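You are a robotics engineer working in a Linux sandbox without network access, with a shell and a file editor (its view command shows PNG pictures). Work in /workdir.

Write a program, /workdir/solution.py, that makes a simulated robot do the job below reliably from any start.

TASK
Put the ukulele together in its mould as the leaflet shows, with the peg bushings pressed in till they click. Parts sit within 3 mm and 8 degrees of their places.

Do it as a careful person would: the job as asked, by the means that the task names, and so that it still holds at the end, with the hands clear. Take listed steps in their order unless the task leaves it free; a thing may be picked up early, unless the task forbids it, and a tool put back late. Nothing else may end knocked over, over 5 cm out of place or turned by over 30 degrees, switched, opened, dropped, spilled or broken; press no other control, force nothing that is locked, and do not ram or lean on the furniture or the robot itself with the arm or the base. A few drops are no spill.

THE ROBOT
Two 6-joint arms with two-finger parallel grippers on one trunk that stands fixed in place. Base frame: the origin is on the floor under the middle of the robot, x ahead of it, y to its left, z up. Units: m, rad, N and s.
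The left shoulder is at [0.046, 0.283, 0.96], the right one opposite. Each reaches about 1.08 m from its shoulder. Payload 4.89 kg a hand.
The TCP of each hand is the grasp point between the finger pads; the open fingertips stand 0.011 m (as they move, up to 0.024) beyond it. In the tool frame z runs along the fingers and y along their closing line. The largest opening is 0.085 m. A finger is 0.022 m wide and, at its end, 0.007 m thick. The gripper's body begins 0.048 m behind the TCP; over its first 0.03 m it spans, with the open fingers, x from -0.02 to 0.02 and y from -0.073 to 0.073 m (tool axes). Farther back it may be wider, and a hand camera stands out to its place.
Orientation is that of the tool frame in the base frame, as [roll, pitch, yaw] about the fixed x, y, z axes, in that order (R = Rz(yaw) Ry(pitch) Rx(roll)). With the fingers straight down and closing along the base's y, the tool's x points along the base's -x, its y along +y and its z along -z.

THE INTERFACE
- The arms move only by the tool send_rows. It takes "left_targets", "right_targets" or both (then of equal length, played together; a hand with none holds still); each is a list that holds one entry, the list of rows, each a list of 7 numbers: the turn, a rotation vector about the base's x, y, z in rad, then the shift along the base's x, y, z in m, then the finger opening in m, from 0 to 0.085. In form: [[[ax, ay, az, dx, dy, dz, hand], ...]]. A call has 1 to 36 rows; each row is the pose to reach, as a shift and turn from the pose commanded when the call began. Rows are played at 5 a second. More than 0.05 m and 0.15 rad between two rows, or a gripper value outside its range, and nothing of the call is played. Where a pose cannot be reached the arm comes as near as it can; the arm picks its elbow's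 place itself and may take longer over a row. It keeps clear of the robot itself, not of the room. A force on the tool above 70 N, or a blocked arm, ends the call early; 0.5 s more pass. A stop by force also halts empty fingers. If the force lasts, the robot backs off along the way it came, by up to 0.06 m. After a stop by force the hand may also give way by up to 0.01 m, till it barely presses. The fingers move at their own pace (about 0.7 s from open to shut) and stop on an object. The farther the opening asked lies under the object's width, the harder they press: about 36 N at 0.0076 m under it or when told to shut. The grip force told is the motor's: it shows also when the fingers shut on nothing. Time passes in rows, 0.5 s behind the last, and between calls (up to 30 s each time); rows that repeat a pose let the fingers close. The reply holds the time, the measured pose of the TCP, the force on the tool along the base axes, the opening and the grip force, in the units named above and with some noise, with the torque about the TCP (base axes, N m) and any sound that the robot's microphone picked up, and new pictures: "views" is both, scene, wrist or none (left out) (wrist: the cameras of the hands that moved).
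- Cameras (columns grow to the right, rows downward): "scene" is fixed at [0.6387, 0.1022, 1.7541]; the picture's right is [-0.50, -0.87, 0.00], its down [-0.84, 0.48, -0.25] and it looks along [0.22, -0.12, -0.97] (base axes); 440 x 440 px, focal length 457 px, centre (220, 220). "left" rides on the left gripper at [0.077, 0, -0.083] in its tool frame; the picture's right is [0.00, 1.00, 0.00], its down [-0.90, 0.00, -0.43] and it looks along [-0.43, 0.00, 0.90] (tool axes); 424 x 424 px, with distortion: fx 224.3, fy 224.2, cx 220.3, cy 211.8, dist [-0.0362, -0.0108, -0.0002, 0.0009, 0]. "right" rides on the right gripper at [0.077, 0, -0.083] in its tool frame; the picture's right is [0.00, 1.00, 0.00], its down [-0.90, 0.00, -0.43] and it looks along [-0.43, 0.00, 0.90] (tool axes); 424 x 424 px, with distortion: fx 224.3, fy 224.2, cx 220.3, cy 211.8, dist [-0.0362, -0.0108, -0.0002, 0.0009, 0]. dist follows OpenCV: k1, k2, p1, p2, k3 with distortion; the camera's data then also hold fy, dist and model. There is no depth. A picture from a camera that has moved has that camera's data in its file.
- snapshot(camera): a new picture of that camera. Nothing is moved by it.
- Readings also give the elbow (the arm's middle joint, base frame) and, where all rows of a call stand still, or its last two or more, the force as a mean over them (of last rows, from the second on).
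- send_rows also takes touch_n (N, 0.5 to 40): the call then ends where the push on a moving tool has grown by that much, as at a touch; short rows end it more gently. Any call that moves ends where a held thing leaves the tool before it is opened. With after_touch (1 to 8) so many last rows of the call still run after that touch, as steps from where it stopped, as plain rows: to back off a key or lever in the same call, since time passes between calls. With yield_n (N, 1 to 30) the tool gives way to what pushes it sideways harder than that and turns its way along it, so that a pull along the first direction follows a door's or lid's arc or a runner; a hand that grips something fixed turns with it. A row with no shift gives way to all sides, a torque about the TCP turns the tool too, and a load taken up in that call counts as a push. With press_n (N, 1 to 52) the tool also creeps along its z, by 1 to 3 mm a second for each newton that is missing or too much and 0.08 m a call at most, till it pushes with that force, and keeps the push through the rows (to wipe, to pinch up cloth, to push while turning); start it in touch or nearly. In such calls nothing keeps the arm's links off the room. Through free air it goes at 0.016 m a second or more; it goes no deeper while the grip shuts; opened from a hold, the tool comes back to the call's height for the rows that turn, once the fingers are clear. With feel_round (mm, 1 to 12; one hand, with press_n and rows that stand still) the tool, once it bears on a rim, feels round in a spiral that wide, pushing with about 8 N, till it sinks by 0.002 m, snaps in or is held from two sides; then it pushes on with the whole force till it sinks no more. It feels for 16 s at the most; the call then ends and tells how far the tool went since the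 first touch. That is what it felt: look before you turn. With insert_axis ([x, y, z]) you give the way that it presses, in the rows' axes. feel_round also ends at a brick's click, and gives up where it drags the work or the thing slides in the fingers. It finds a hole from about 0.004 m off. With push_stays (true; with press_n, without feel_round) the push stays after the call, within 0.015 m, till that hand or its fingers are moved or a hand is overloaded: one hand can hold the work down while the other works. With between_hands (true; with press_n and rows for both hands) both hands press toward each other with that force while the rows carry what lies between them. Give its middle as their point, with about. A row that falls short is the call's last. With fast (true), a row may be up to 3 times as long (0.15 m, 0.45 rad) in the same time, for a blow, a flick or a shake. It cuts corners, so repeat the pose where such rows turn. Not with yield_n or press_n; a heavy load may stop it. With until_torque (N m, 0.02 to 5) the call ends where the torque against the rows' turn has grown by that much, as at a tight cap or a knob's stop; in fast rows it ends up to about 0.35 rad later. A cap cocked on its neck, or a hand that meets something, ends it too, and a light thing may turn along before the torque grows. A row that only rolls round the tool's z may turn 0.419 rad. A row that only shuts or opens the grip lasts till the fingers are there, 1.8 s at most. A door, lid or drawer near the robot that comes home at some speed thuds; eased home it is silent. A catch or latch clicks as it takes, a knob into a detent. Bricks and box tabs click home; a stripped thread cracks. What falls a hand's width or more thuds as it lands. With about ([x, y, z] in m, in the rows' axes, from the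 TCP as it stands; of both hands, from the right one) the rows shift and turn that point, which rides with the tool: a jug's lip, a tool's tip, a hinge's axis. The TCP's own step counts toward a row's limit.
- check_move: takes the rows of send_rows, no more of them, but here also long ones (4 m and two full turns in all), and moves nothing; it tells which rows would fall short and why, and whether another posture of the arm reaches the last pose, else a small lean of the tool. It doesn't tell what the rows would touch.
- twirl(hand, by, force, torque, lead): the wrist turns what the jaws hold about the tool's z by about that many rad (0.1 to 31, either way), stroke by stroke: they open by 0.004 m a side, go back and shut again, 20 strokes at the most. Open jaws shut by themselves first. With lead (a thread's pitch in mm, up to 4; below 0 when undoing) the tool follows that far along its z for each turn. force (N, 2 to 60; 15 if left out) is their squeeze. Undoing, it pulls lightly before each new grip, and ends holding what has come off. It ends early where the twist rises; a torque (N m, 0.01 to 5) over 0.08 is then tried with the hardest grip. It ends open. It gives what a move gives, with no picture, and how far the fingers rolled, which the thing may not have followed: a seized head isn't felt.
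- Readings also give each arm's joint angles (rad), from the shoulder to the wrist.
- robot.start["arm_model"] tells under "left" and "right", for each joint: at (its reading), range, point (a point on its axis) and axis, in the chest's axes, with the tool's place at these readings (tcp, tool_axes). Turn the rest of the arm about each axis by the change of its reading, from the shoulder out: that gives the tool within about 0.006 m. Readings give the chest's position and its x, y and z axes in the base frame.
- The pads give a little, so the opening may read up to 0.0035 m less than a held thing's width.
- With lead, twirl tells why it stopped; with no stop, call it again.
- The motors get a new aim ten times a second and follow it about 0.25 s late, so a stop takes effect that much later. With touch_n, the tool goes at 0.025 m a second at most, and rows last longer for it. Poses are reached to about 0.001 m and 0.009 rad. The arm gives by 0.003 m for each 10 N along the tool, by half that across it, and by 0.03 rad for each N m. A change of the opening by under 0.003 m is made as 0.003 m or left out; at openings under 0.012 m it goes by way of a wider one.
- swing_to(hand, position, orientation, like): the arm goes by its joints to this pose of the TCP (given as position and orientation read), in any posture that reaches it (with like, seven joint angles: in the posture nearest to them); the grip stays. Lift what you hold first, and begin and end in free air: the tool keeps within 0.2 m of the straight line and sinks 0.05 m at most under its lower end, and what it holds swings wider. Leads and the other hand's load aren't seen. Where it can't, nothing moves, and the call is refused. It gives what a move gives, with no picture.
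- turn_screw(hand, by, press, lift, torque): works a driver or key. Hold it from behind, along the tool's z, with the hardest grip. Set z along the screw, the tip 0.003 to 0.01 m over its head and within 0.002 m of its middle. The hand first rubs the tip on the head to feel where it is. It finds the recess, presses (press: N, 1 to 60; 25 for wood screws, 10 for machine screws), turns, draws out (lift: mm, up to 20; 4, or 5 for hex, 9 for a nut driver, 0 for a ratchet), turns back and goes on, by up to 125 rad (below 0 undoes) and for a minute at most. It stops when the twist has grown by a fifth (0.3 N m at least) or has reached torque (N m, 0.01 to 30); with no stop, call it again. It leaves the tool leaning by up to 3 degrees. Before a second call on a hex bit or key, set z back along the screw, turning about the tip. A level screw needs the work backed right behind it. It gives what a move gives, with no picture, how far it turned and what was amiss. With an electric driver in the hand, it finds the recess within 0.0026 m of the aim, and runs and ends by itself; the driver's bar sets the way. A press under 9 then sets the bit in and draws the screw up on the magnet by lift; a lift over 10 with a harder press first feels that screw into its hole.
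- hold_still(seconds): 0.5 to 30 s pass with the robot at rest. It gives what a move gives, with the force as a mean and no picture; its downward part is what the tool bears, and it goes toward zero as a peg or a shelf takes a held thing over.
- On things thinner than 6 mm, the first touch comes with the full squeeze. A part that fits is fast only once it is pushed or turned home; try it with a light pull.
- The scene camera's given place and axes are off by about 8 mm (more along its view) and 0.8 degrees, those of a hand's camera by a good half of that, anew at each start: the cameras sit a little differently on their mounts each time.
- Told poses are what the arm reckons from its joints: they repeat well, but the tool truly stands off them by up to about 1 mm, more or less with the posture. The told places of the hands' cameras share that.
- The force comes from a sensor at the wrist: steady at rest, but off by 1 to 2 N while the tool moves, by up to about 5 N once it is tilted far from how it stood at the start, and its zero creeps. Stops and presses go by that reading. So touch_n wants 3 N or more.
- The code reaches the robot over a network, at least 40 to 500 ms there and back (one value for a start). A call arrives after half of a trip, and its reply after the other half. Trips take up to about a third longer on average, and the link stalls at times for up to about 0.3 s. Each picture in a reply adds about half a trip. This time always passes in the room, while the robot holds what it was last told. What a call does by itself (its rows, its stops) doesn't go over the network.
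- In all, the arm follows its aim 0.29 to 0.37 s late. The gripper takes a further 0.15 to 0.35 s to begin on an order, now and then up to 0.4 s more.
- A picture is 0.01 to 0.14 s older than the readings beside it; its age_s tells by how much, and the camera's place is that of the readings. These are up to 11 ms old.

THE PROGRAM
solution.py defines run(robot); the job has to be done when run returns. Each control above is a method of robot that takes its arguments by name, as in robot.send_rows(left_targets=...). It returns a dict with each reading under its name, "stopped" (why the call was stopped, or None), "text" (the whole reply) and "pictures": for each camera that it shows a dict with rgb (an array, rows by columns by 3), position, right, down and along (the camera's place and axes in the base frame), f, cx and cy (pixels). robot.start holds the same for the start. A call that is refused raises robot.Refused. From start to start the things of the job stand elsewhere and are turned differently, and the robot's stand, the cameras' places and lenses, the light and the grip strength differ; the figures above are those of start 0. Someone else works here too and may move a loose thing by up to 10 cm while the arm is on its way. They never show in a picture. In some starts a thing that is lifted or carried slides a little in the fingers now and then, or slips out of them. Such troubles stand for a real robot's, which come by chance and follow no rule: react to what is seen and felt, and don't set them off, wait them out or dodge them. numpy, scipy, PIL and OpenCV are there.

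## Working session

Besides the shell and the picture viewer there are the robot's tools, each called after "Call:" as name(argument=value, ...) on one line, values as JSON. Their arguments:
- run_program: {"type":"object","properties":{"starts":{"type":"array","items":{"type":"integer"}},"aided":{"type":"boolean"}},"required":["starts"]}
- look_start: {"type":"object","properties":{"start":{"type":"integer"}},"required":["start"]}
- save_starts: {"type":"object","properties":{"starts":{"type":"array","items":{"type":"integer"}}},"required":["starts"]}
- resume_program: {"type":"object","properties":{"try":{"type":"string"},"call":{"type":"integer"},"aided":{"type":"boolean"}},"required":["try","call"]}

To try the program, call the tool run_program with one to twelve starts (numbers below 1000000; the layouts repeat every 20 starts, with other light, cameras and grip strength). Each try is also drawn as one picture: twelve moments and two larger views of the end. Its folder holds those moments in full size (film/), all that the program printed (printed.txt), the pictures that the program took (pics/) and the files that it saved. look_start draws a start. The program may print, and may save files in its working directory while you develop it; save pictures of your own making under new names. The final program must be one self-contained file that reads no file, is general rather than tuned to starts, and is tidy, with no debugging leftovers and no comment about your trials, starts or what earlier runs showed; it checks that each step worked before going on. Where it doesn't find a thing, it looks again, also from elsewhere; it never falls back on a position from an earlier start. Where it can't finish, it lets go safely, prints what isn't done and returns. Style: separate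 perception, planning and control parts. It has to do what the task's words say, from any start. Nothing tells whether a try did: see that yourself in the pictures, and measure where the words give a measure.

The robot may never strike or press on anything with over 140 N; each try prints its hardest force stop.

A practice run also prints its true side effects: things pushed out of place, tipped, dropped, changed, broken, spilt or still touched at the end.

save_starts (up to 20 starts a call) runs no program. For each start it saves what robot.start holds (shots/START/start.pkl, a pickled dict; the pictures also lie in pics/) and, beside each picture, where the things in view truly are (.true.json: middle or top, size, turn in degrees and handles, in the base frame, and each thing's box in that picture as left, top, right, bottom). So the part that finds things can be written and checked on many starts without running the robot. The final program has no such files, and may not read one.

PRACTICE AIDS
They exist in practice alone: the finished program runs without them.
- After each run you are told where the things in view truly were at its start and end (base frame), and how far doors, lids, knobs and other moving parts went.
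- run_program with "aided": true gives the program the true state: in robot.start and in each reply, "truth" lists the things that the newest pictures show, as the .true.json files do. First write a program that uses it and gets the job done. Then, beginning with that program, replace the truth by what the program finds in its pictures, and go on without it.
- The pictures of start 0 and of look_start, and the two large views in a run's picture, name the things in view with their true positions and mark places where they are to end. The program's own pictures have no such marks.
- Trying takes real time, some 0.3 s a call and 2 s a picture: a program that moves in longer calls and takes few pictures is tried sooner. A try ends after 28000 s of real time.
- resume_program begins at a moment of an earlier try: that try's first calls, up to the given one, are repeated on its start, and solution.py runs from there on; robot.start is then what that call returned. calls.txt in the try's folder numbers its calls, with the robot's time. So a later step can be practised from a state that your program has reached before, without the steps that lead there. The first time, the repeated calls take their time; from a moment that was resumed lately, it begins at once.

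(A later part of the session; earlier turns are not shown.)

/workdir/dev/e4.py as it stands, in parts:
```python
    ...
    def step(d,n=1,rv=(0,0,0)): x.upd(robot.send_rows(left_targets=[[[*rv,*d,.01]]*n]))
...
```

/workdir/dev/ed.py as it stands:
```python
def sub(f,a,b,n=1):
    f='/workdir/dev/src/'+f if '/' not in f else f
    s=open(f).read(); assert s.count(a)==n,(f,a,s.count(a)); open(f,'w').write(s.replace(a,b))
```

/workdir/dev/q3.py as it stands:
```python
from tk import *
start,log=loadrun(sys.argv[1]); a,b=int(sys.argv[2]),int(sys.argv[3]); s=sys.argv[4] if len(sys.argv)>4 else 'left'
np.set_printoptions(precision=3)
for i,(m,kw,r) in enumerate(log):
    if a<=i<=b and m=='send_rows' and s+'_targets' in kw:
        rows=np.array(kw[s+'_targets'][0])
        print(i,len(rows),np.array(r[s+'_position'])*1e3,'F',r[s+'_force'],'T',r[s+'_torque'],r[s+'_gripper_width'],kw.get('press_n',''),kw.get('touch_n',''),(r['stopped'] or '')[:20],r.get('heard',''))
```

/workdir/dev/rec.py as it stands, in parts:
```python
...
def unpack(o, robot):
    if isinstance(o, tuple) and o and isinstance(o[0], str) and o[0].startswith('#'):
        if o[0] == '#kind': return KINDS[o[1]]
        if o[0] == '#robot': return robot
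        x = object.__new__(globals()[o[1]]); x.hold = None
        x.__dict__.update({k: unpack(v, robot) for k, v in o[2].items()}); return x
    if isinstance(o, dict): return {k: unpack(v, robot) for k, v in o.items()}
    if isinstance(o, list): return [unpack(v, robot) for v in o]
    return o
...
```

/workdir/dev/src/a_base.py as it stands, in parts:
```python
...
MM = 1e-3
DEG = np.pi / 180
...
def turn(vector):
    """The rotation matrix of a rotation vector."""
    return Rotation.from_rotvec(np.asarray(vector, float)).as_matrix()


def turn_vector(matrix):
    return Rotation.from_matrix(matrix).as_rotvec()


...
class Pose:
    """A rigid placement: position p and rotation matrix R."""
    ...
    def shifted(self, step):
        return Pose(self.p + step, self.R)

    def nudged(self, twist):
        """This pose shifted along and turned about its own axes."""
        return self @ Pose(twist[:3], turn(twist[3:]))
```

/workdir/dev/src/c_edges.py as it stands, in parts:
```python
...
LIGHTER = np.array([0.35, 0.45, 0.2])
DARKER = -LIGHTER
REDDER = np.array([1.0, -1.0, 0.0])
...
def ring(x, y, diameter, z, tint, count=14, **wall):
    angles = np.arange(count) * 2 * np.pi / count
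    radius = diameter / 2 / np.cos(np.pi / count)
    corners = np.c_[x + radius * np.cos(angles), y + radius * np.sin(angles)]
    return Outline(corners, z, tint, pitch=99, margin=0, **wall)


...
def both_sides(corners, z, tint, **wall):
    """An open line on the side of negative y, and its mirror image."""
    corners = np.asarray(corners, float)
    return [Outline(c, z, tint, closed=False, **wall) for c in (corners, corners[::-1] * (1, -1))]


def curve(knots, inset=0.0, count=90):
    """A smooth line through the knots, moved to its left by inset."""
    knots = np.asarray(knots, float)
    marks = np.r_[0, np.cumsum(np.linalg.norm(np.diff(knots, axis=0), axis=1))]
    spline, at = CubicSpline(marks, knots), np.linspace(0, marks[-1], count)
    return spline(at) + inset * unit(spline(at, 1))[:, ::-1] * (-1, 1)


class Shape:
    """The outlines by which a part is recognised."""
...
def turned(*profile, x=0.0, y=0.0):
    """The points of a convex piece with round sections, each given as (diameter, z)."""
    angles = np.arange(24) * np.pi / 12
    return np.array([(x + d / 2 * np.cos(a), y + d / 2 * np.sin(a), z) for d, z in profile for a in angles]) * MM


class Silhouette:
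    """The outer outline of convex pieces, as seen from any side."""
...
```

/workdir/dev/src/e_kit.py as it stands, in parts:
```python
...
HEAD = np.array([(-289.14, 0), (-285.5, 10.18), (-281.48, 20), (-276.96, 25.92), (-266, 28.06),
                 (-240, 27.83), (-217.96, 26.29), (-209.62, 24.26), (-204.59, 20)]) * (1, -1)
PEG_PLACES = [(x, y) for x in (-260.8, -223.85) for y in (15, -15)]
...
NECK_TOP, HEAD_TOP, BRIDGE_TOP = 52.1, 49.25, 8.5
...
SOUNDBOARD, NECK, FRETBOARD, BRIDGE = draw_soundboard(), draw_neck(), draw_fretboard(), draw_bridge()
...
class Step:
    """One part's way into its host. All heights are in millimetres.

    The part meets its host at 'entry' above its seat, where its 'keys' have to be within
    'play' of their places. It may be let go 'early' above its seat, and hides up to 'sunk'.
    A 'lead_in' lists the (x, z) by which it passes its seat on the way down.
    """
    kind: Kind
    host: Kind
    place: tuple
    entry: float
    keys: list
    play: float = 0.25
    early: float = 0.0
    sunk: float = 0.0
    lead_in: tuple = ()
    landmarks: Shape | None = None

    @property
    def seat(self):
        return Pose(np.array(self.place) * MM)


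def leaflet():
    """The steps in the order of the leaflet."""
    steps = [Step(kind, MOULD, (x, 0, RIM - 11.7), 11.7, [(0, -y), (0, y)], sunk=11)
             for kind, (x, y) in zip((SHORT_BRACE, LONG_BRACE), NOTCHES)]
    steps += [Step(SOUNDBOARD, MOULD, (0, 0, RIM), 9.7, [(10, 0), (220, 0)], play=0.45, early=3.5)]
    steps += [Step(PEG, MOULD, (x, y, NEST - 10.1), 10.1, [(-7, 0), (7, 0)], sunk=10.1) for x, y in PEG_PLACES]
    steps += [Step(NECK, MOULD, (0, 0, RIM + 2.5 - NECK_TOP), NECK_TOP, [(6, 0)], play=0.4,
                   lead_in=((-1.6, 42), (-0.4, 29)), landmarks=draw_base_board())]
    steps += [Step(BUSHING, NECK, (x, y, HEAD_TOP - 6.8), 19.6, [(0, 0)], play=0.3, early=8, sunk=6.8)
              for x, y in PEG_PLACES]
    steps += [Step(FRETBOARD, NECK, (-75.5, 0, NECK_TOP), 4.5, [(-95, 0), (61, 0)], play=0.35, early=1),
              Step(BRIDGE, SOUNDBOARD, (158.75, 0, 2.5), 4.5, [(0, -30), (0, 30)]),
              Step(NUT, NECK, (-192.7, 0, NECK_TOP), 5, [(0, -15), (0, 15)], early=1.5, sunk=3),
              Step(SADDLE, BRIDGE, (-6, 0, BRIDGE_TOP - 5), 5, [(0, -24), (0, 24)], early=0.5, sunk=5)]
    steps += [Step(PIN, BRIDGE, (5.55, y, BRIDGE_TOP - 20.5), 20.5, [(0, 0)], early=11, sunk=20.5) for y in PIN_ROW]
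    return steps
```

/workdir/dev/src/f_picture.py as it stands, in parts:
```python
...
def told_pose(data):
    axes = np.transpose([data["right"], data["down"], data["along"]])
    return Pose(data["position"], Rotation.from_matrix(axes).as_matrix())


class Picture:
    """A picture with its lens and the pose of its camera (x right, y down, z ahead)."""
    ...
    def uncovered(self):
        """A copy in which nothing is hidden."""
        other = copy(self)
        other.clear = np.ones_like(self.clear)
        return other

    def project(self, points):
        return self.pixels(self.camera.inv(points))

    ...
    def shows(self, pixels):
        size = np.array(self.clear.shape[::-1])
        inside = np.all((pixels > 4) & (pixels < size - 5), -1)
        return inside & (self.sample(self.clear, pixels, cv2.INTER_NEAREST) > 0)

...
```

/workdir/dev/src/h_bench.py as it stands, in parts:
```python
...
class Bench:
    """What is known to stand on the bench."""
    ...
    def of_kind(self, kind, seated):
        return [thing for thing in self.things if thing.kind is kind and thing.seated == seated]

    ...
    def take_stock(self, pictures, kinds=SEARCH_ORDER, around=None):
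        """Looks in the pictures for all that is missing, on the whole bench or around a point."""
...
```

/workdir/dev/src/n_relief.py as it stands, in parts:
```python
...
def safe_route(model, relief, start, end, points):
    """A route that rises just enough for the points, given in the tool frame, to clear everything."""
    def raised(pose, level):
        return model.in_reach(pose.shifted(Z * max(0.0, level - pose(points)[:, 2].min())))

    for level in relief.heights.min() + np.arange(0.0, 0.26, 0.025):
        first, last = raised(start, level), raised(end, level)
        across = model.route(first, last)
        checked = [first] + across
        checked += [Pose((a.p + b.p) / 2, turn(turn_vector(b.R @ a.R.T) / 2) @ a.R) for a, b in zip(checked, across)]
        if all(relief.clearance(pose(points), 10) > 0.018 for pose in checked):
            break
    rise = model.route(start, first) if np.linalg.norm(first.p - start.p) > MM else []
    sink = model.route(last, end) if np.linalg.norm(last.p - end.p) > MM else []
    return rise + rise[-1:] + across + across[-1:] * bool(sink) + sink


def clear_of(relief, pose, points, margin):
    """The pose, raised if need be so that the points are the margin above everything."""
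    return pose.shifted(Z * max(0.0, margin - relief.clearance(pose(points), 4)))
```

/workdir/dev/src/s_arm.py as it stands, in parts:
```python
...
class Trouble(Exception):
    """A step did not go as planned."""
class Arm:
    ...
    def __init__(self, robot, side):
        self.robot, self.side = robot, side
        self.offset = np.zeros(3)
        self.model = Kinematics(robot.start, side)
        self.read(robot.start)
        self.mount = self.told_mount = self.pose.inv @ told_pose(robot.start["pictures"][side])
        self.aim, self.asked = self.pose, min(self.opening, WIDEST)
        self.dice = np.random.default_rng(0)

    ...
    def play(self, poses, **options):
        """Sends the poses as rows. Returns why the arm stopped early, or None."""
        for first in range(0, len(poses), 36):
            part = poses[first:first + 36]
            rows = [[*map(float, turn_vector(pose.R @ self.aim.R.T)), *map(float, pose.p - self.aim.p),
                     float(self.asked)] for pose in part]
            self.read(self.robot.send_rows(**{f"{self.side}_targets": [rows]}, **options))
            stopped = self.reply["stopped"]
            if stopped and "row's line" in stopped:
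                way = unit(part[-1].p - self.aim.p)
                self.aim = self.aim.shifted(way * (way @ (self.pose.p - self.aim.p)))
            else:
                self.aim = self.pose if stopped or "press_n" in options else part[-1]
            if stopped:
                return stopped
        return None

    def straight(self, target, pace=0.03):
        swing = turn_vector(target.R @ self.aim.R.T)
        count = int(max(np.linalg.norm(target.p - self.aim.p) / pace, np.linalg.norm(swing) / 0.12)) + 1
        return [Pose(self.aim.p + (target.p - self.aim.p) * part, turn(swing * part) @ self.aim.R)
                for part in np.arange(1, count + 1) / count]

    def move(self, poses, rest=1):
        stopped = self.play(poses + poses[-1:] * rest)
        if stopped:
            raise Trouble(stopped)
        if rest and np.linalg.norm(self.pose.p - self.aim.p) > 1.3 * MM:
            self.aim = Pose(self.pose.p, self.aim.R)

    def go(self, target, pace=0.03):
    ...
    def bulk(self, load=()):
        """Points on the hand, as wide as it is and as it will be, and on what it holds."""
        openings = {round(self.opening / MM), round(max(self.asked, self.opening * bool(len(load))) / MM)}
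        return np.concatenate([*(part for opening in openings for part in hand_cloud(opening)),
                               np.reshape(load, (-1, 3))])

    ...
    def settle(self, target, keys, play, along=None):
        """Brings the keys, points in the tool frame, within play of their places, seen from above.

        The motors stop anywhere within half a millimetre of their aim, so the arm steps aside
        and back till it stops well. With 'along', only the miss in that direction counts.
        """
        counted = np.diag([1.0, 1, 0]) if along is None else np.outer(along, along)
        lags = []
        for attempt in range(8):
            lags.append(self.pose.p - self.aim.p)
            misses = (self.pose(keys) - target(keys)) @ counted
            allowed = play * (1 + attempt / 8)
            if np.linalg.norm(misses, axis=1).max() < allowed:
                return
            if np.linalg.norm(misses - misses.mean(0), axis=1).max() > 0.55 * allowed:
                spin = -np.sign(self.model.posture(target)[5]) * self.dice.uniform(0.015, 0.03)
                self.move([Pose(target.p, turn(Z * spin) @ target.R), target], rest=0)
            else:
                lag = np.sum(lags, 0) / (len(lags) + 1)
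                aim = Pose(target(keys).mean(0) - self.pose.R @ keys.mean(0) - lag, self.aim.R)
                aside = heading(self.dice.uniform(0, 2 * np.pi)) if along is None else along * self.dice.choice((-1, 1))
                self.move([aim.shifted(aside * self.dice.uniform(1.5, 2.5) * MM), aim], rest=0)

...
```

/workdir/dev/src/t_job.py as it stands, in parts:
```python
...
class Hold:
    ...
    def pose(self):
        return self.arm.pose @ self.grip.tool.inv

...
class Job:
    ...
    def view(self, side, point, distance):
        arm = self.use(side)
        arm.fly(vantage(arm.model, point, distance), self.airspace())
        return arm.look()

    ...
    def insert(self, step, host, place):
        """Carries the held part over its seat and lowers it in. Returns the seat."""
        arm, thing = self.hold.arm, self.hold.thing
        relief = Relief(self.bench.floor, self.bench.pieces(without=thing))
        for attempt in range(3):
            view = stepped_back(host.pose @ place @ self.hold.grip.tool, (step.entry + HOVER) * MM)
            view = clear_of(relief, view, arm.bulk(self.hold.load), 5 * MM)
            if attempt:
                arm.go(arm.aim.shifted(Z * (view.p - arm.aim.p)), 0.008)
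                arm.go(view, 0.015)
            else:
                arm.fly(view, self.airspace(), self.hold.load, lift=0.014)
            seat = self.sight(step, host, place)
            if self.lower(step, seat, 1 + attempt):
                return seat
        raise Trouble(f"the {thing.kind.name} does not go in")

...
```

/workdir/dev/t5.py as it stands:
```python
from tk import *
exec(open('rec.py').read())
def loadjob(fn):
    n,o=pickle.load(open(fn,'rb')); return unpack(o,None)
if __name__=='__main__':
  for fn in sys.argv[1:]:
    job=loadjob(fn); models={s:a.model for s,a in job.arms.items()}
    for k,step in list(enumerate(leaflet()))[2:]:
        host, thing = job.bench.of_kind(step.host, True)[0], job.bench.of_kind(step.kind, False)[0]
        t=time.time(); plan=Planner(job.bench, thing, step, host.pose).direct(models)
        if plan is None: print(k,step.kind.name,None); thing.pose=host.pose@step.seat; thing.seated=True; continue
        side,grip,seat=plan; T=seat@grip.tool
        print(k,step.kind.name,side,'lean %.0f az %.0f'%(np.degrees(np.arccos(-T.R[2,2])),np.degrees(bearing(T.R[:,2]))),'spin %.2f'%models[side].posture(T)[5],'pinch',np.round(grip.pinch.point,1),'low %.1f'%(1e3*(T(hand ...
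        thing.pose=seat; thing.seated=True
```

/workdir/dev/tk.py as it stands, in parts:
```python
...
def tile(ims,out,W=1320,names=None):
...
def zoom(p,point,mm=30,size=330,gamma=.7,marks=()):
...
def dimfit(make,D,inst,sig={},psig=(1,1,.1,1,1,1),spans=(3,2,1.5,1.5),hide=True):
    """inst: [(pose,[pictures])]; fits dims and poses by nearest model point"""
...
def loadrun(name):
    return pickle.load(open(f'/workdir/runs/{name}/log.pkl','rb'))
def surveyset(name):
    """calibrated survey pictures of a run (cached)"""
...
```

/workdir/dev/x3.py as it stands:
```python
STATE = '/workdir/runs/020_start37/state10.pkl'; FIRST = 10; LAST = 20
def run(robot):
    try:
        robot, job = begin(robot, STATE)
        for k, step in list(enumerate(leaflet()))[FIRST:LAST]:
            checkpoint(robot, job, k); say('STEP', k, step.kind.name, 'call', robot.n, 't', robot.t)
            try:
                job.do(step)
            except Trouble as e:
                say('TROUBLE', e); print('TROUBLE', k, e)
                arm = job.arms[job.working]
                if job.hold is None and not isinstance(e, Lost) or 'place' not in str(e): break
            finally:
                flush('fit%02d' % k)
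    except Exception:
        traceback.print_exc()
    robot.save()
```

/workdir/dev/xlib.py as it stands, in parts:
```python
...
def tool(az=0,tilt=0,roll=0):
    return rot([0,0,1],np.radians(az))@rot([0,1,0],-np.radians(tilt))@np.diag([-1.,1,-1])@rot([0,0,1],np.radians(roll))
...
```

```bash
cd /workdir; cat runs/021*/trace.txt | cut -c1-150
```

```text
STEP 10 peg bushing call 177 t 0
   relocate [-0.19 -0.14  0.05  0.   -0.    0.  ] sd [0.07 0.08 0.41 1.74 1.75 0.  ] m1.00 n45
   feel 4 asked -9.9 went [-0.2  0.  -9.5] False F [-0.3  0.3 -1.3] w 0.0188
   fingers 0.0 12.8 F [-0.8  0.3 -1.2]
   measure_held [ 0.66 -0.04 -0.02  0.09 -0.95 -0.  ] sd [ 0.14  0.11  0.39  8.71 13.85  8.72] m1.00 n29
   measure_host [-0.11  0.14  0.11 -0.12  0.12  2.93] sd [0.15 0.08 0.31 2.59 2.53 1.28] m0.86 n80
   settle 5 [ 0.17  0.44 -0.25]
   feel 3 asked -14.1 went [ -0.1   0.  -14. ] False F [-0.6  0.1 -1.7] w 0.0128
   lower True [0.4  0.15 7.85]
   fingers 18.8 18.4 F [-0.4  0.4 -1.8]
   fingers 7.5 7.2 F [-0.8  0.8 -2.3]
   feel 3.0 asked -16.0 went [ 0.  -0.1 -8.6] True F [0.3 0.6 0.2] w 0.0072
   ! the left tool went since the first touch: [-0.0032, -0.0009, -0.0052]
   round (2,) went [-3.  -0.7 -5.5] F [-0.9  2.3  5.1] dt 17.3
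   ! heard: snap
   push (34, 9) went [ 1.6  0.6 -2.7] F [-0.6  2.9 33.3] snap
   push (1, 9) went [-1.7 -0.2  2. ] F [0.9 2.8 1.7] 
   fingers 14.0 14.0 F [-0.3 -0.4 -2.1]
   measure_seated [-1.07  0.36  0.19 -0.25  0.01  0.  ] sd [0.1  0.1  0.48 5.23 5.23 0.  ] m1.00 n33
   measure_host [ 0.63 -0.58 -0.   -0.06  0.3   5.24] sd [0.18 0.08 0.31 2.59 2.57 1.23] m0.79 n77
STEP 11 peg bushing call 202 t 401.3
   relocate [-0.1  -0.47  0.14 -0.01 -0.01  0.  ] sd [0.07 0.07 0.41 1.74 1.74 0.  ] m1.00 n45
   feel 4 asked -9.9 went [ 0.1  0.1 -9.3] False F [-0.4  0.6 -2.4] w 0.0188
   fingers 0.0 12.4 F [-0.3  0.3 -2.1]
   measure_held [ 0.91 -0.06  0.09  0.05 -0.53  0.  ] sd [ 0.14  0.12  0.39  8.71 13.86  8.72] m0.96 n27
   measure_host [ 0.88 -0.57 -0.43 -0.12  2.26  3.93] sd [0.14 0.07 0.23 2.58 2.19 0.71] m0.89 n141
   settle 0 [ 0.06 -0.13  0.59]
   feel 3 asked -14.1 went [ -0.3   0.3 -14.4] False F [-0.2  0.2 -1.9] w 0.0124
   lower True [-0.09  0.22  8.3 ]
   fingers 18.4 18.4 F [ 0.1 -0.1 -2.1]
   fingers 7.5 7.2 F [-1.   0.1 -2. ]
   feel 3.0 asked -16.0 went [  0.6   0.  -13.1] True F [-0.2  0.3 -0.6] w 0.0072
   ! heard: snap
   push (34, 9) went [-0.3  0.4 -1.9] F [-7.5  2.4 35. ] snap
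   push (1, 9) went [ 0.1 -0.5  0.4] F [-0.1  0.2  1.1] 
   fingers 14.0 14.0 F [-0.4 -0.2  2.3]
   measure_seated [ 2.03  0.9   0.1  -0.23 -0.01  0.  ] sd [0.1  0.09 0.48 5.23 5.23 0.  ] m1.00 n32
   measure_host [-0.94  0.74 -0.52 -0.15  2.17 -2.06] sd [0.15 0.07 0.24 2.58 2.13 0.71] m0.92 n143
STEP 12 fretboard call 221 t 437.1
   relocate [ 0.22 -0.23 -0.07  0.03  1.54  0.05] sd [0.08 0.03 0.12 1.71 1.1  0.46] m0.96 n369
   feel 4 asked 0.0 went [0.1 0.1 0.2] False F [-0.3  0.3 -1.4] w 0.0524
   fingers 0.0 40.4 F [-0.2  0.1 -1.4]
   measure_held [  0.46  -0.09   0.15  -3.68  -2.05 -12.48] sd [0.08 0.04 0.2  6.31 1.88 0.6 ] m0.99 n138
   measure_host [0. 0. 0. 0. 0. 0.] sd [1.2  1.2  0.6  2.62 2.62 5.24] m0.00 n0
   settle 8 [-2.34  0.61  1.14  0.5   0.63  0.44]
   feel 4 asked -8.5 went [ 0.   0.4 -4. ] True F [-0.3  1.1 -1.8] w 0.0404
   lower False [-1.07 -0.59  3.67]
   measure_held [ 0.   -0.01  0.09 -1.29 -3.08 -0.12] sd [0.07 0.04 0.19 6.51 1.85 0.59] m0.99 n138
   measure_host [0. 0. 0. 0. 0. 0.] sd [1.2  1.2  0.6  2.62 2.62 5.24] m0.00 n0
   settle 8 [-2.51  0.41  1.04  0.43  0.45 -0.76]
   feel 4 asked -8.5 went [ 0.2 -0.2 -2.8] True F [-0.6  0.3 -1.8] w 0.0404
   lower False [-0.15 -0.5   4.22]
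   measure_held [-0.01  0.    0.01 -0.84  2.5   0.4 ] sd [0.07 0.04 0.2  6.19 1.86 0.61] m0.99 n138
   measure_host [0. 0. 0. 0. 0. 0.] sd [1.2  1.2  0.6  2.62 2.62 5.24] m0.00 n0
   settle 8 [-2.54  0.54  0.1   0.58  0.58 -1.61]
   feel 4 asked -8.5 went [ 0.   0.3 -2.4] True F [-0.4  0.5 -1.9] w 0.0404
   lower False [-0.88 -0.6   3.63]
TROUBLE the fretboard does not go in
```

```bash
cd /workdir/dev; cat > /tmp/p.py <<'E'
import sys; sys.path.insert(0,'/workdir/dev')
from ed import sub
sub('a_base.py','''    def nudged(self, twist):''','''    def toward(self, other, share):
        """The pose that lies this share of the way to the other."""
        return Pose(self.p + (other.p - self.p) * share, turn(turn_vector(other.R @ self.R.T) * share) @ self.R)

    def apart(self, other):
        """The distance and the angle to the other pose."""
        return np.linalg.norm(other.p - self.p), np.linalg.norm(turn_vector(other.R @ self.R.T))

    def nudged(self, twist):''')
sub('n_relief.py','''        checked += [Pose((a.p + b.p) / 2, turn(turn_vector(b.R @ a.R.T) / 2) @ a.R) for a, b in zip(checked, across)]''',
'''        checked += [a.toward(b, 0.5) for a, b in zip(checked, across)]''')
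sub('s_arm.py','''        swing = turn_vector(target.R @ self.aim.R.T)
        count = int(max(np.linalg.norm(target.p - self.aim.p) / pace, np.linalg.norm(swing) / 0.12)) + 1
        return [Pose(self.aim.p + (target.p - self.aim.p) * part, turn(swing * part) @ self.aim.R)
                for part in np.arange(1, count + 1) / count]
''','''        distance, angle = self.aim.apart(target)
        count = int(max(distance / pace, angle / 0.12)) + 1
        return [self.aim.toward(target, k / count) for k in range(1, count + 1)]
''')
sub('s_arm.py','''        stopped = self.play(poses + poses[-1:] * rest)
        if stopped:
            raise Trouble(stopped)
        if rest and np.linalg.norm(self.pose.p - self.aim.p) > 1.3 * MM:
            self.aim = Pose(self.pose.p, self.aim.R)
''','''        """Moves through free air. Where the arm comes to rest shows what it truly aims at."""
        stopped = self.play(poses + poses[-1:] * rest)
        if stopped:
            raise Trouble(stopped)
        distance, angle = self.aim.apart(self.pose)
        self.free_moves = 1 if distance > 1.3 * MM or angle > 0.7 * DEG else min(self.free_moves + 1, 8)
        self.aim = self.aim.toward(self.pose, 1 / self.free_moves)
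''')
sub('s_arm.py','''                self.aim = self.pose if stopped or "press_n" in options else part[-1]
''','''                self.aim = self.pose if stopped or "press_n" in options else part[-1]
            if stopped or "press_n" in options:
                self.free_moves = 0
''')
sub('s_arm.py','''        self.dice =''','''        self.free_moves = 0
        self.dice =''')
sub('s_arm.py','''        lags = []
''','')
sub('s_arm.py','''            lags.append(self.pose.p - self.aim.p)
''','')
sub('s_arm.py','''                lag = np.sum(lags, 0) / (len(lags) + 1)
                aim = Pose(target(keys).mean(0) - self.pose.R @ keys.mean(0) - lag, self.aim.R)
''','''                aim = Pose(target(keys).mean(0) - self.pose.R @ keys.mean(0), self.aim.R)
''')
sub('e_kit.py','''on the way down.
''','''on the way down. A part that
    would hide its host is held 'aside' to be sighted.
''')
sub('e_kit.py','''    lead_in: tuple = ()
''','''    lead_in: tuple = ()
    aside: float = 0.0
''')
sub('e_kit.py','''play=0.35, early=1),''','''play=0.3, aside=-34),''')
sub('t_job.py','''            view = clear_of(relief, view, arm.bulk(self.hold.load), 5 * MM)
''','''            view = clear_of(relief, view.shifted(host.pose.R[:, 1] * step.aside * MM), arm.bulk(self.hold.load), 5 * MM)
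''')
E
python /tmp/p.py
sed -i "s/x.hold = None/x.hold = None; x.free_moves = 0/" rec.py
sed -i "1s#.*#STATE = '/workdir/runs/021_start37/state12.pkl'; FIRST = 12; LAST = 20#" x3.py; ./build.sh x3.py
```

```text
1793 ../solution.py
```

Call:
resume_program(try="021_start37", call=221)

```text
start 37: the program ran to its end; ended at 483 s after 31 calls; force stops 0; side effects: uke fretboard is still touched; picture: runs/022_start37/film.png
truly, at the start (base frame, m): short brace middle [1.001, 0.086, 0.746], turned 0.0 degrees; long brace middle [1.061, 0.094, 0.754], turned -5.0 degrees; soundboard middle [0.757, 0.241, 0.756], turned -90.0 degrees; ukulele neck middle [0.885, 0.194, 0.768], turned -90.0 degrees; fretboard middle [0.701, -0.131, 0.754], turned -90.0 degrees; bridge middle [0.692, 0.047, 0.744], turned -16.0 degrees; tuning peg middle [0.813, 0.055, 0.769], turned -90.0 degrees; bridge pin middle [0.777, 0.06, 0.759], turned -90.0 degrees; tuning peg middle [0.813, 0.013, 0.769], turned -90.0 degrees; bridge pin middle [0.777, 0.026, 0.759], turned -90.0 degrees; tuning peg middle [0.813, -0.029, 0.769], turned -90.0 degrees; bridge pin middle [0.777, -0.008, 0.759], turned -90.0 degrees; tuning peg middle [0.813, -0.071, 0.769], turned -90.0 degrees; bridge pin middle [0.777, -0.042, 0.759], turned -90.0 degrees; string nut middle [0.777, -0.115, 0.756], turned 0.0 degrees; saddle middle [0.777, -0.2, 0.756], turned 0.0 degrees
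truly, at the end (base frame, m): short brace middle [1.001, 0.086, 0.746], turned 0.0 degrees; long brace middle [1.061, 0.094, 0.754], turned -5.0 degrees; soundboard middle [0.96, -0.125, 0.808], turned -90.0 degrees; ukulele neck middle [0.961, 0.135, 0.783], turned -90.0 degrees; fretboard middle [0.96, 0.067, 0.813], turned -90.0 degrees; bridge middle [0.692, 0.047, 0.744], turned -16.0 degrees; bridge pin middle [0.777, 0.06, 0.759], turned -90.0 degrees; bridge pin middle [0.777, 0.026, 0.759], turned -90.0 degrees; bridge pin middle [0.777, -0.008, 0.759], turned -90.0 degrees; bridge pin middle [0.777, -0.042, 0.759], turned -90.0 degrees; string nut middle [0.777, -0.115, 0.756], turned 0.0 degrees; saddle middle [0.777, -0.2, 0.756], turned 0.0 degrees; peg bushing middle [0.813, -0.231, 0.759], turned -90.0 degrees; leaflet middle [1.194, 0.151, 0.873], turned -88.0 degrees; orange plug middle [0.715, -0.398, 0.746], turned 90.0 degrees; green plug middle [0.715, -0.352, 0.746], turned 90.0 degrees
TROUBLE 12 the fretboard does not go in
```

```bash
cd /workdir; cat runs/022*/trace.txt | cut -c1-150
```

```text
STEP 12 fretboard call 221 t 0
   relocate [ 0.3  -0.29 -0.09 -0.13  0.85 -0.34] sd [0.08 0.03 0.13 1.71 1.17 0.5 ] m0.94 n369
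   feel 4 asked -0.1 went [0.  0.  0.1] False F [ 0.3  0.7 -1.6] w 0.0528
   fingers 0.0 40.4 F [ 0.1  1.1 -1.5]
   measure_held [ 0.68 -0.08  0.15 -1.33 -4.36  1.26] sd [0.08 0.05 0.21 6.28 1.98 0.69] m0.98 n137
   measure_host [ 0.61 -0.08  0.12 -0.01 -0.22 -1.04] sd [0.45 0.23 0.54 2.6  2.52 1.9 ] m0.84 n62
   settle 4 [-0.37 -0.22 -0.64 -0.22 -0.22 -0.38]
   feel 4 asked -8.5 went [ 0.1  0.7 -2.3] True F [-0.8  0.3 -2. ] w 0.0404
   lower False [-0.47 -0.18  4.22]
   measure_held [ -0.02   0.01   0.14   2.17 -10.05   0.27] sd [0.07 0.05 0.21 6.35 1.95 0.67] m0.99 n137
   measure_host [ 0.52 -0.03  0.07 -0.04 -0.12 -1.28] sd [0.44 0.22 0.53 2.6  2.53 1.9 ] m0.84 n61
   settle 2 [ 0.17 -0.13  0.34  0.3  -0.13 -0.17]
   feel 4 asked -8.5 went [-0.1  0.1 -2.8] True F [-1.4  0.8 -2.1] w 0.0404
   lower False [0.04 0.15 4.23]
   measure_held [-0.02  0.01  0.04 -0.91 -6.28  0.  ] sd [0.07 0.04 0.21 6.26 1.9  0.65] m0.97 n137
   measure_host [ 0.85 -0.16  0.14 -0.04 -0.32 -0.37] sd [0.45 0.23 0.53 2.6  2.52 1.94] m0.87 n62
   settle 4 [-0.03 -0.01 -0.51 -0.26 -0.    0.47]
   feel 4 asked -8.5 went [ 0.1  0.2 -2. ] True F [-1.   0.4 -0.9] w 0.0404
   lower False [-0.18 -0.02  5.09]
TROUBLE the fretboard does not go in
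```

```bash
cd /workdir/dev; python q3.py 022_start37 0 40; python q3.py 021_start37 80 90; ls ../runs/022_start37 ../runs/022_start37/pics
```

```text
0 18 [701.8 -24.1 822.9] F [-0.6, 0.7, -3.0] T [-0.32, -0.06, 0.04] 0.0528    
2 11 [700.7 -83.5 793.9] F [-0.5, 0.2, -1.7] T [-0.16, -0.05, 0.02] 0.0528    
4 5 [ 700.8 -105.9  778.2] F [0.0, 0.9, -1.6] T [-0.24, 0.0, -0.01] 0.0528    
5 1 [ 700.8 -105.9  778.3] F [0.3, 0.7, -1.6] T [-0.22, 0.04, -0.04] 0.0528  4  
6 2 [ 700.8 -105.9  778.3] F [0.1, 1.1, -1.5] T [-0.25, 0.01, -0.03] 0.0404    
7 20 [925.9 118.7 844.9] F [0.8, 0.6, -2.5] T [-0.22, 0.1, -0.1] 0.0404    
9 5 [959.6  94.8 840. ] F [-0.4, 0.4, -2.6] T [-0.21, -0.04, 0.01] 0.0404    
10 2 [960.4  94.8 840.5] F [-0.4, 0.0, -2.2] T [-0.15, -0.05, 0.02] 0.0404    
11 2 [959.9  95.6 840.2] F [-0.5, 0.8, -2.6] T [-0.25, -0.05, 0.02] 0.0404    
12 2 [960.   94.7 839.7] F [-0.7, 0.9, -2.0] T [-0.22, -0.08, 0.04] 0.0404    
13 2 [959.7  95.  839.3] F [-1.0, 0.5, -3.4] T [-0.3, -0.11, 0.06] 0.0404    
14 5 [959.8  95.7 837. ] F [-0.8, 0.3, -2.0] T [-0.23, -0.11, 0.07] 0.0404  4 stopped in row 5 (le 
15 2 [959.6  95.7 843.7] F [-1.0, 0.3, -2.1] T [-0.17, -0.1, 0.06] 0.0404    
16 4 [926.2 117.8 845.1] F [-0.4, 1.0, -3.2] T [-0.34, -0.04, 0.0] 0.0404    
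18 5 [960.   94.5 840.3] F [-1.2, 0.5, -3.1] T [-0.28, -0.13, 0.08] 0.0404    
19 2 [960.3  95.5 839.8] F [-1.2, 0.8, -2.2] T [-0.21, -0.12, 0.06] 0.0404    
20 2 [960.1  95.3 839.7] F [-1.1, 0.9, -2.5] T [-0.27, -0.13, 0.07] 0.0404    
21 5 [960.   95.4 836.9] F [-1.4, 0.8, -2.1] T [-0.33, -0.12, 0.09] 0.0404  4 stopped in row 5 (le 
22 2 [959.8  95.3 843.9] F [-0.8, 0.6, -3.3] T [-0.3, -0.08, 0.03] 0.0404    
23 4 [925.6 118.4 844.8] F [-0.2, 0.0, -2.7] T [-0.18, -0.02, 0.0] 0.0404    
25 5 [960.5  95.4 840.1] F [-0.4, -0.2, -2.9] T [-0.18, -0.04, 0.02] 0.0404    
26 2 [960.3  95.1 839.9] F [-1.1, -0.1, -2.7] T [-0.16, -0.13, 0.08] 0.0404    
27 2 [960.2  95.1 839.3] F [-1.1, 0.5, -2.5] T [-0.21, -0.12, 0.08] 0.0404    
28 2 [960.2  95.7 839.4] F [-1.0, 0.3, -1.8] T [-0.14, -0.1, 0.05] 0.0404    
29 2 [959.8  95.5 839.5] F [-0.8, 0.4, -2.6] T [-0.21, -0.09, 0.04] 0.0404    
30 5 [959.9  95.7 837.5] F [-1.0, 0.4, -0.9] T [-0.21, -0.07, 0.04] 0.0404  4 stopped in row 4 (le 
80 2 [958.9  96.4 838.4] F [-0.5, 0.5, -3.2] T [-0.28, -0.05, 0.02] 0.0404    
81 2 [958.9  96.4 838.9] F [-0.3, 0.2, -2.5] T [-0.17, -0.04, 0.0] 0.0404    
82 2 [958.9  96.4 838.4] F [-0.1, -0.3, -2.8] T [-0.15, -0.02, -0.01] 0.0404    
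83 2 [959.3  96.4 838.1] F [-0.1, 0.4, -3.1] T [-0.25, -0.03, -0.01] 0.0404    
84 2 [958.9  96.1 839. ] F [-0.1, 0.2, -1.8] T [-0.13, -0.01, -0.02] 0.0404    
85 2 [959.2  96.3 837.7] F [-0.6, 0.7, -2.8] T [-0.25, -0.07, 0.03] 0.0404    
86 2 [958.8  96.3 838.2] F [-1.1, 0.7, -2.5] T [-0.22, -0.12, 0.07] 0.0404    
87 2 [959.1  96.3 838.1] F [-0.5, 0.8, -3.0] T [-0.29, -0.06, 0.01] 0.0404    
88 5 [959.1  96.6 835.7] F [-0.4, 0.5, -1.9] T [-0.13, -0.03, 0.0] 0.0404  4 stopped in row 5 (le 
../runs/022_start37:
calls.txt
film
film.png
fit12.png
log.pkl
pics
printed.txt
solution.py
state12.pkl
trace.txt

../runs/022_start37/pics:
263_left.json
263_left.png
265_left.json
265_left.png
267_left.json
267_left.png
272_left.json
272_left.png
282_left.json
282_left.png
289_left.json
289_left.png
```

View /workdir/runs/022_start37/fit12.png

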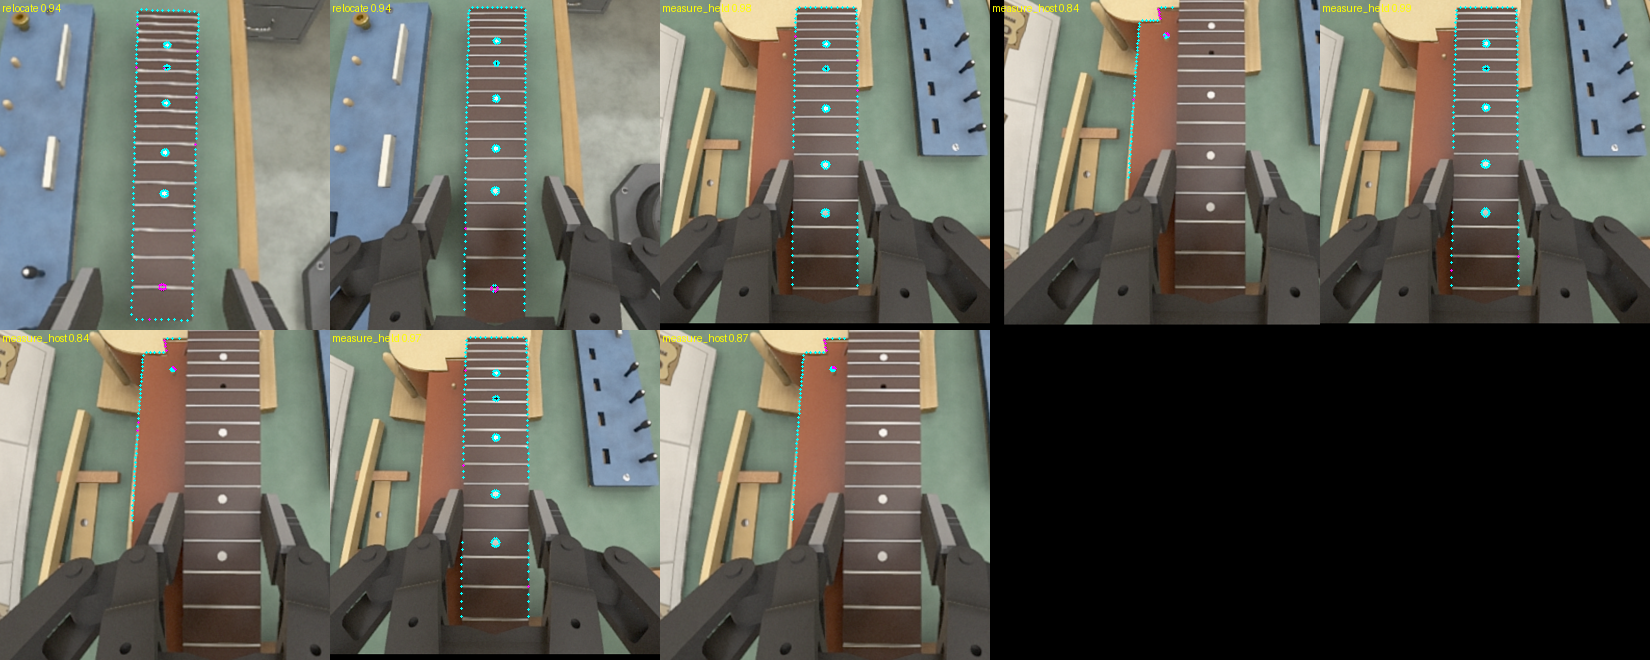

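```bash
cd /workdir/dev; cat > z5.py <<'E'
from t5 import *
job=loadjob('/workdir/runs/022_start37/state12.pkl'); arm=job.arms['left']
def pics(run,arm,side='left'):
    start,log=loadrun(run); out=[]; w=.085
    for m,kw,r in log:
        w=r.get(side+'_gripper_width',w)
        if m=='snapshot' and kw['camera']==side:
            d=r['pictures'][side]; p=Picture(d,None,told_pose(d).shifted(arm.offset)@arm.told_mount.inv,w); p.aim(arm.mount); out.append(p)
    return out
if __name__=='__main__':
    neck=job.bench.of_kind(NECK,True)[0].pose; fb=job.bench.of_kind(FRETBOARD,False)[0].pose
    P=pics('022_start37',arm); Q=pics('020_start37',arm)
    ims=[]
    for p,po in [(P[2],neck),(Q[3],neck)]:
        for u in (-14.82,-170.76):
            pt=po(np.array([u,0,NECK_TOP])*MM)
            if p.uncovered().shows(p.project(pt[None]))[0]: ims.append(zoom(p,pt,8,marks=[(Shape(ring(u,0,3,NECK_TOP,LIGHTER),ring(u,0,3,NECK_TOP+4,LIGHTER)),po)]))
    sv,mould=surveyset('011_start22')
    b=Bench(mould); b.take_stock(sv,[NECK,FRETBOARD]); n2=b.of_kind(NECK,False)[0].pose; f2=b.of_kind(FRETBOARD,False)[0].pose
    for p in [Q[0],Q[1]]:
        n0=loadjob('/workdir/runs/016_start37/state07.pkl').bench.of_kind(NECK,False)[0].pose
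        for u in (-14.82,-170.76):
            pt=n0(np.array([u,0,NECK_TOP])*MM)
            if p.uncovered().shows(p.project(pt[None]))[0]: ims.append(zoom(p,pt,8))
    for p in P[:2]:
        for u in (-95.3,60.68):
            pt=fb(np.array([u,0,4.7])*MM)
            if p.uncovered().shows(p.project(pt[None]))[0]: ims.append(zoom(p,pt,8))
    tile(ims,'a')
E
python z5.py
```

```text
(no output)
```

View /workdir/v/a.png

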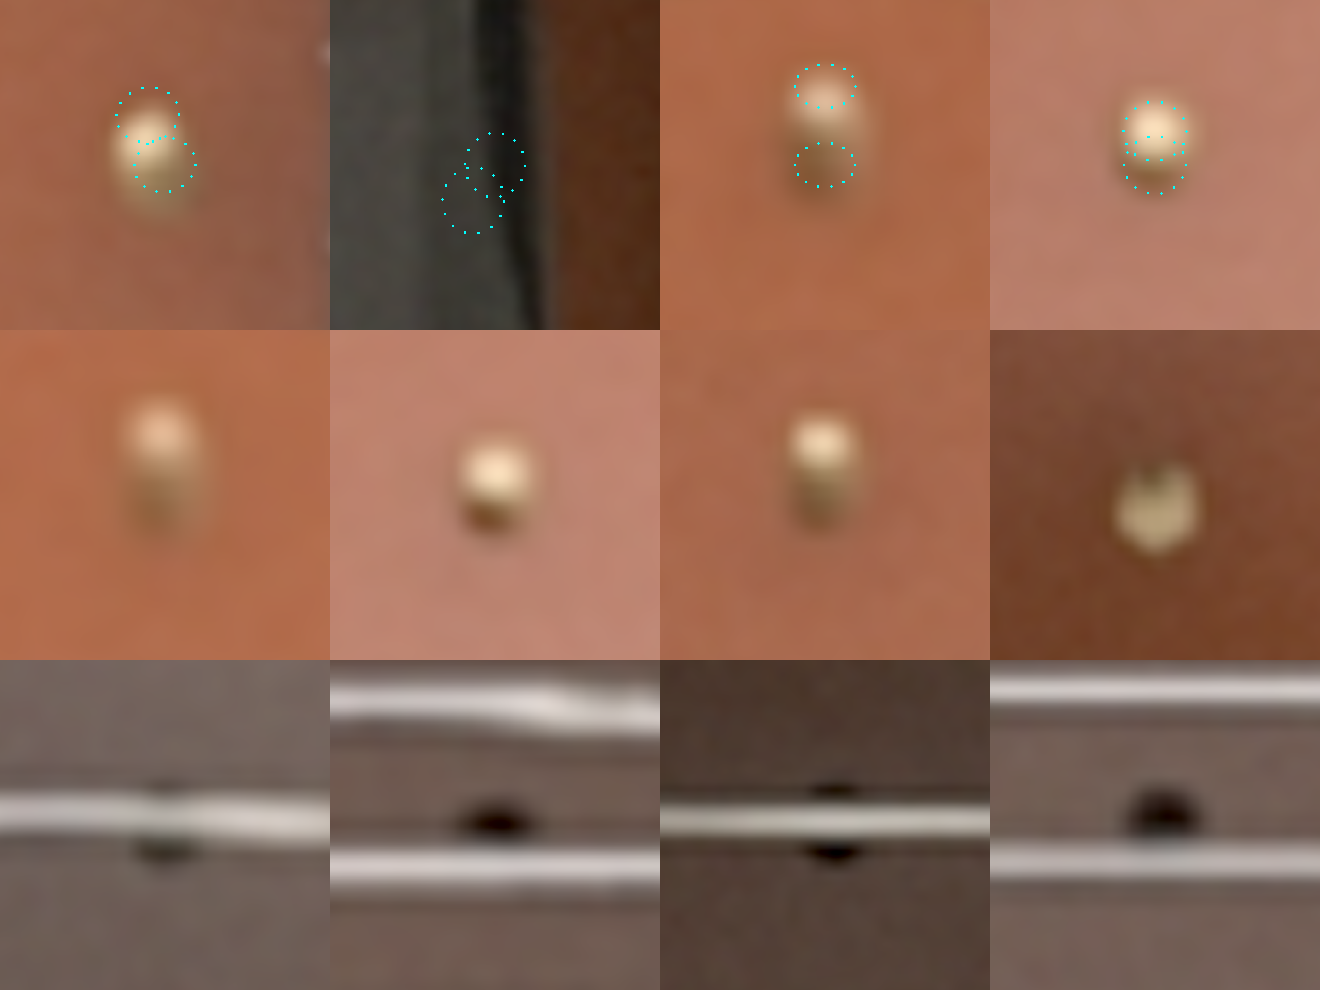

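```bash
cd /workdir/dev; cat > z6.py <<'E'
from z5 import *
inst=[]
for run,idx,st in [('020_start37',(0,1),'016_start37/state07'),('016_start22',None,'016_start22/state07'),('016_start31',None,'016_start31/state07')]:
    j=loadjob(f'/workdir/runs/{st}.pkl'); n0=j.bench.of_kind(NECK,False)[0]; Q=pics(run,j.arms['left'])
    if idx is None:
        Q=[p for p in Q if abs(p.tool.p[0]-.885)<.01 and p.opening>.05]
    else: Q=[Q[i] for i in idx]
    print(run,len(Q)); inst.append((n0.pose,Q))
def make(g):
    head=curve(HEAD,count=30)
    def pin(x):
        r=g.d/2
        return Silhouette([turned((g.d,NECK_TOP),*[(g.d*np.cos(a),NECK_TOP+g.h-r+r*np.sin(a)) for a in (0,.4,.8,1.2,1.5)],x=x)],-REDDER,.8)
    return Shape(*[ring(x,y,8.3,g.ht,DARKER) for x,y in PEG_PLACES],pin(g.a),pin(g.b),
      *both_sides([(-190,-g.w0),(0,-g.w1),(0,-6),(12.07,-8.5),(12.07,0)],NECK_TOP,REDDER,facing='none',pitch=3),*both_sides(head,g.ht,REDDER,facing='none',pitch=99))
S,po=dimfit(make,dict(d=3.2,h=4,a=-14.82,b=-170.76,ht=49.25,w0=18.06,w1=22.54),inst,psig=(1,1,.4,5,5,5))
ims=[]
for (p0,Q),p1 in zip(inst,po):
    print(p1.p*1e3)
    for p in Q:
        for u in (-14.82,-170.76):
            pt=p1(np.array([u,0,NECK_TOP])*MM)
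            if p.shows(p.project(pt[None]))[0]: ims.append(zoom(p,pt,6,size=220,marks=[(S,p1)]))
tile(ims,'a')
E
python z6.py
```

```text
020_start37 2
016_start22 3
016_start31 3
d=2.86(0.10) h=5.00(0.22) a=-14.67(0.17) b=-170.59(0.07) ht=50.02(0.33) w0=18.10(0.04) w1=22.50(0.03) match 0.88
[885.16  55.48 739.65]
[885.68  55.75 739.93]
[885.57  55.69 739.74]
```

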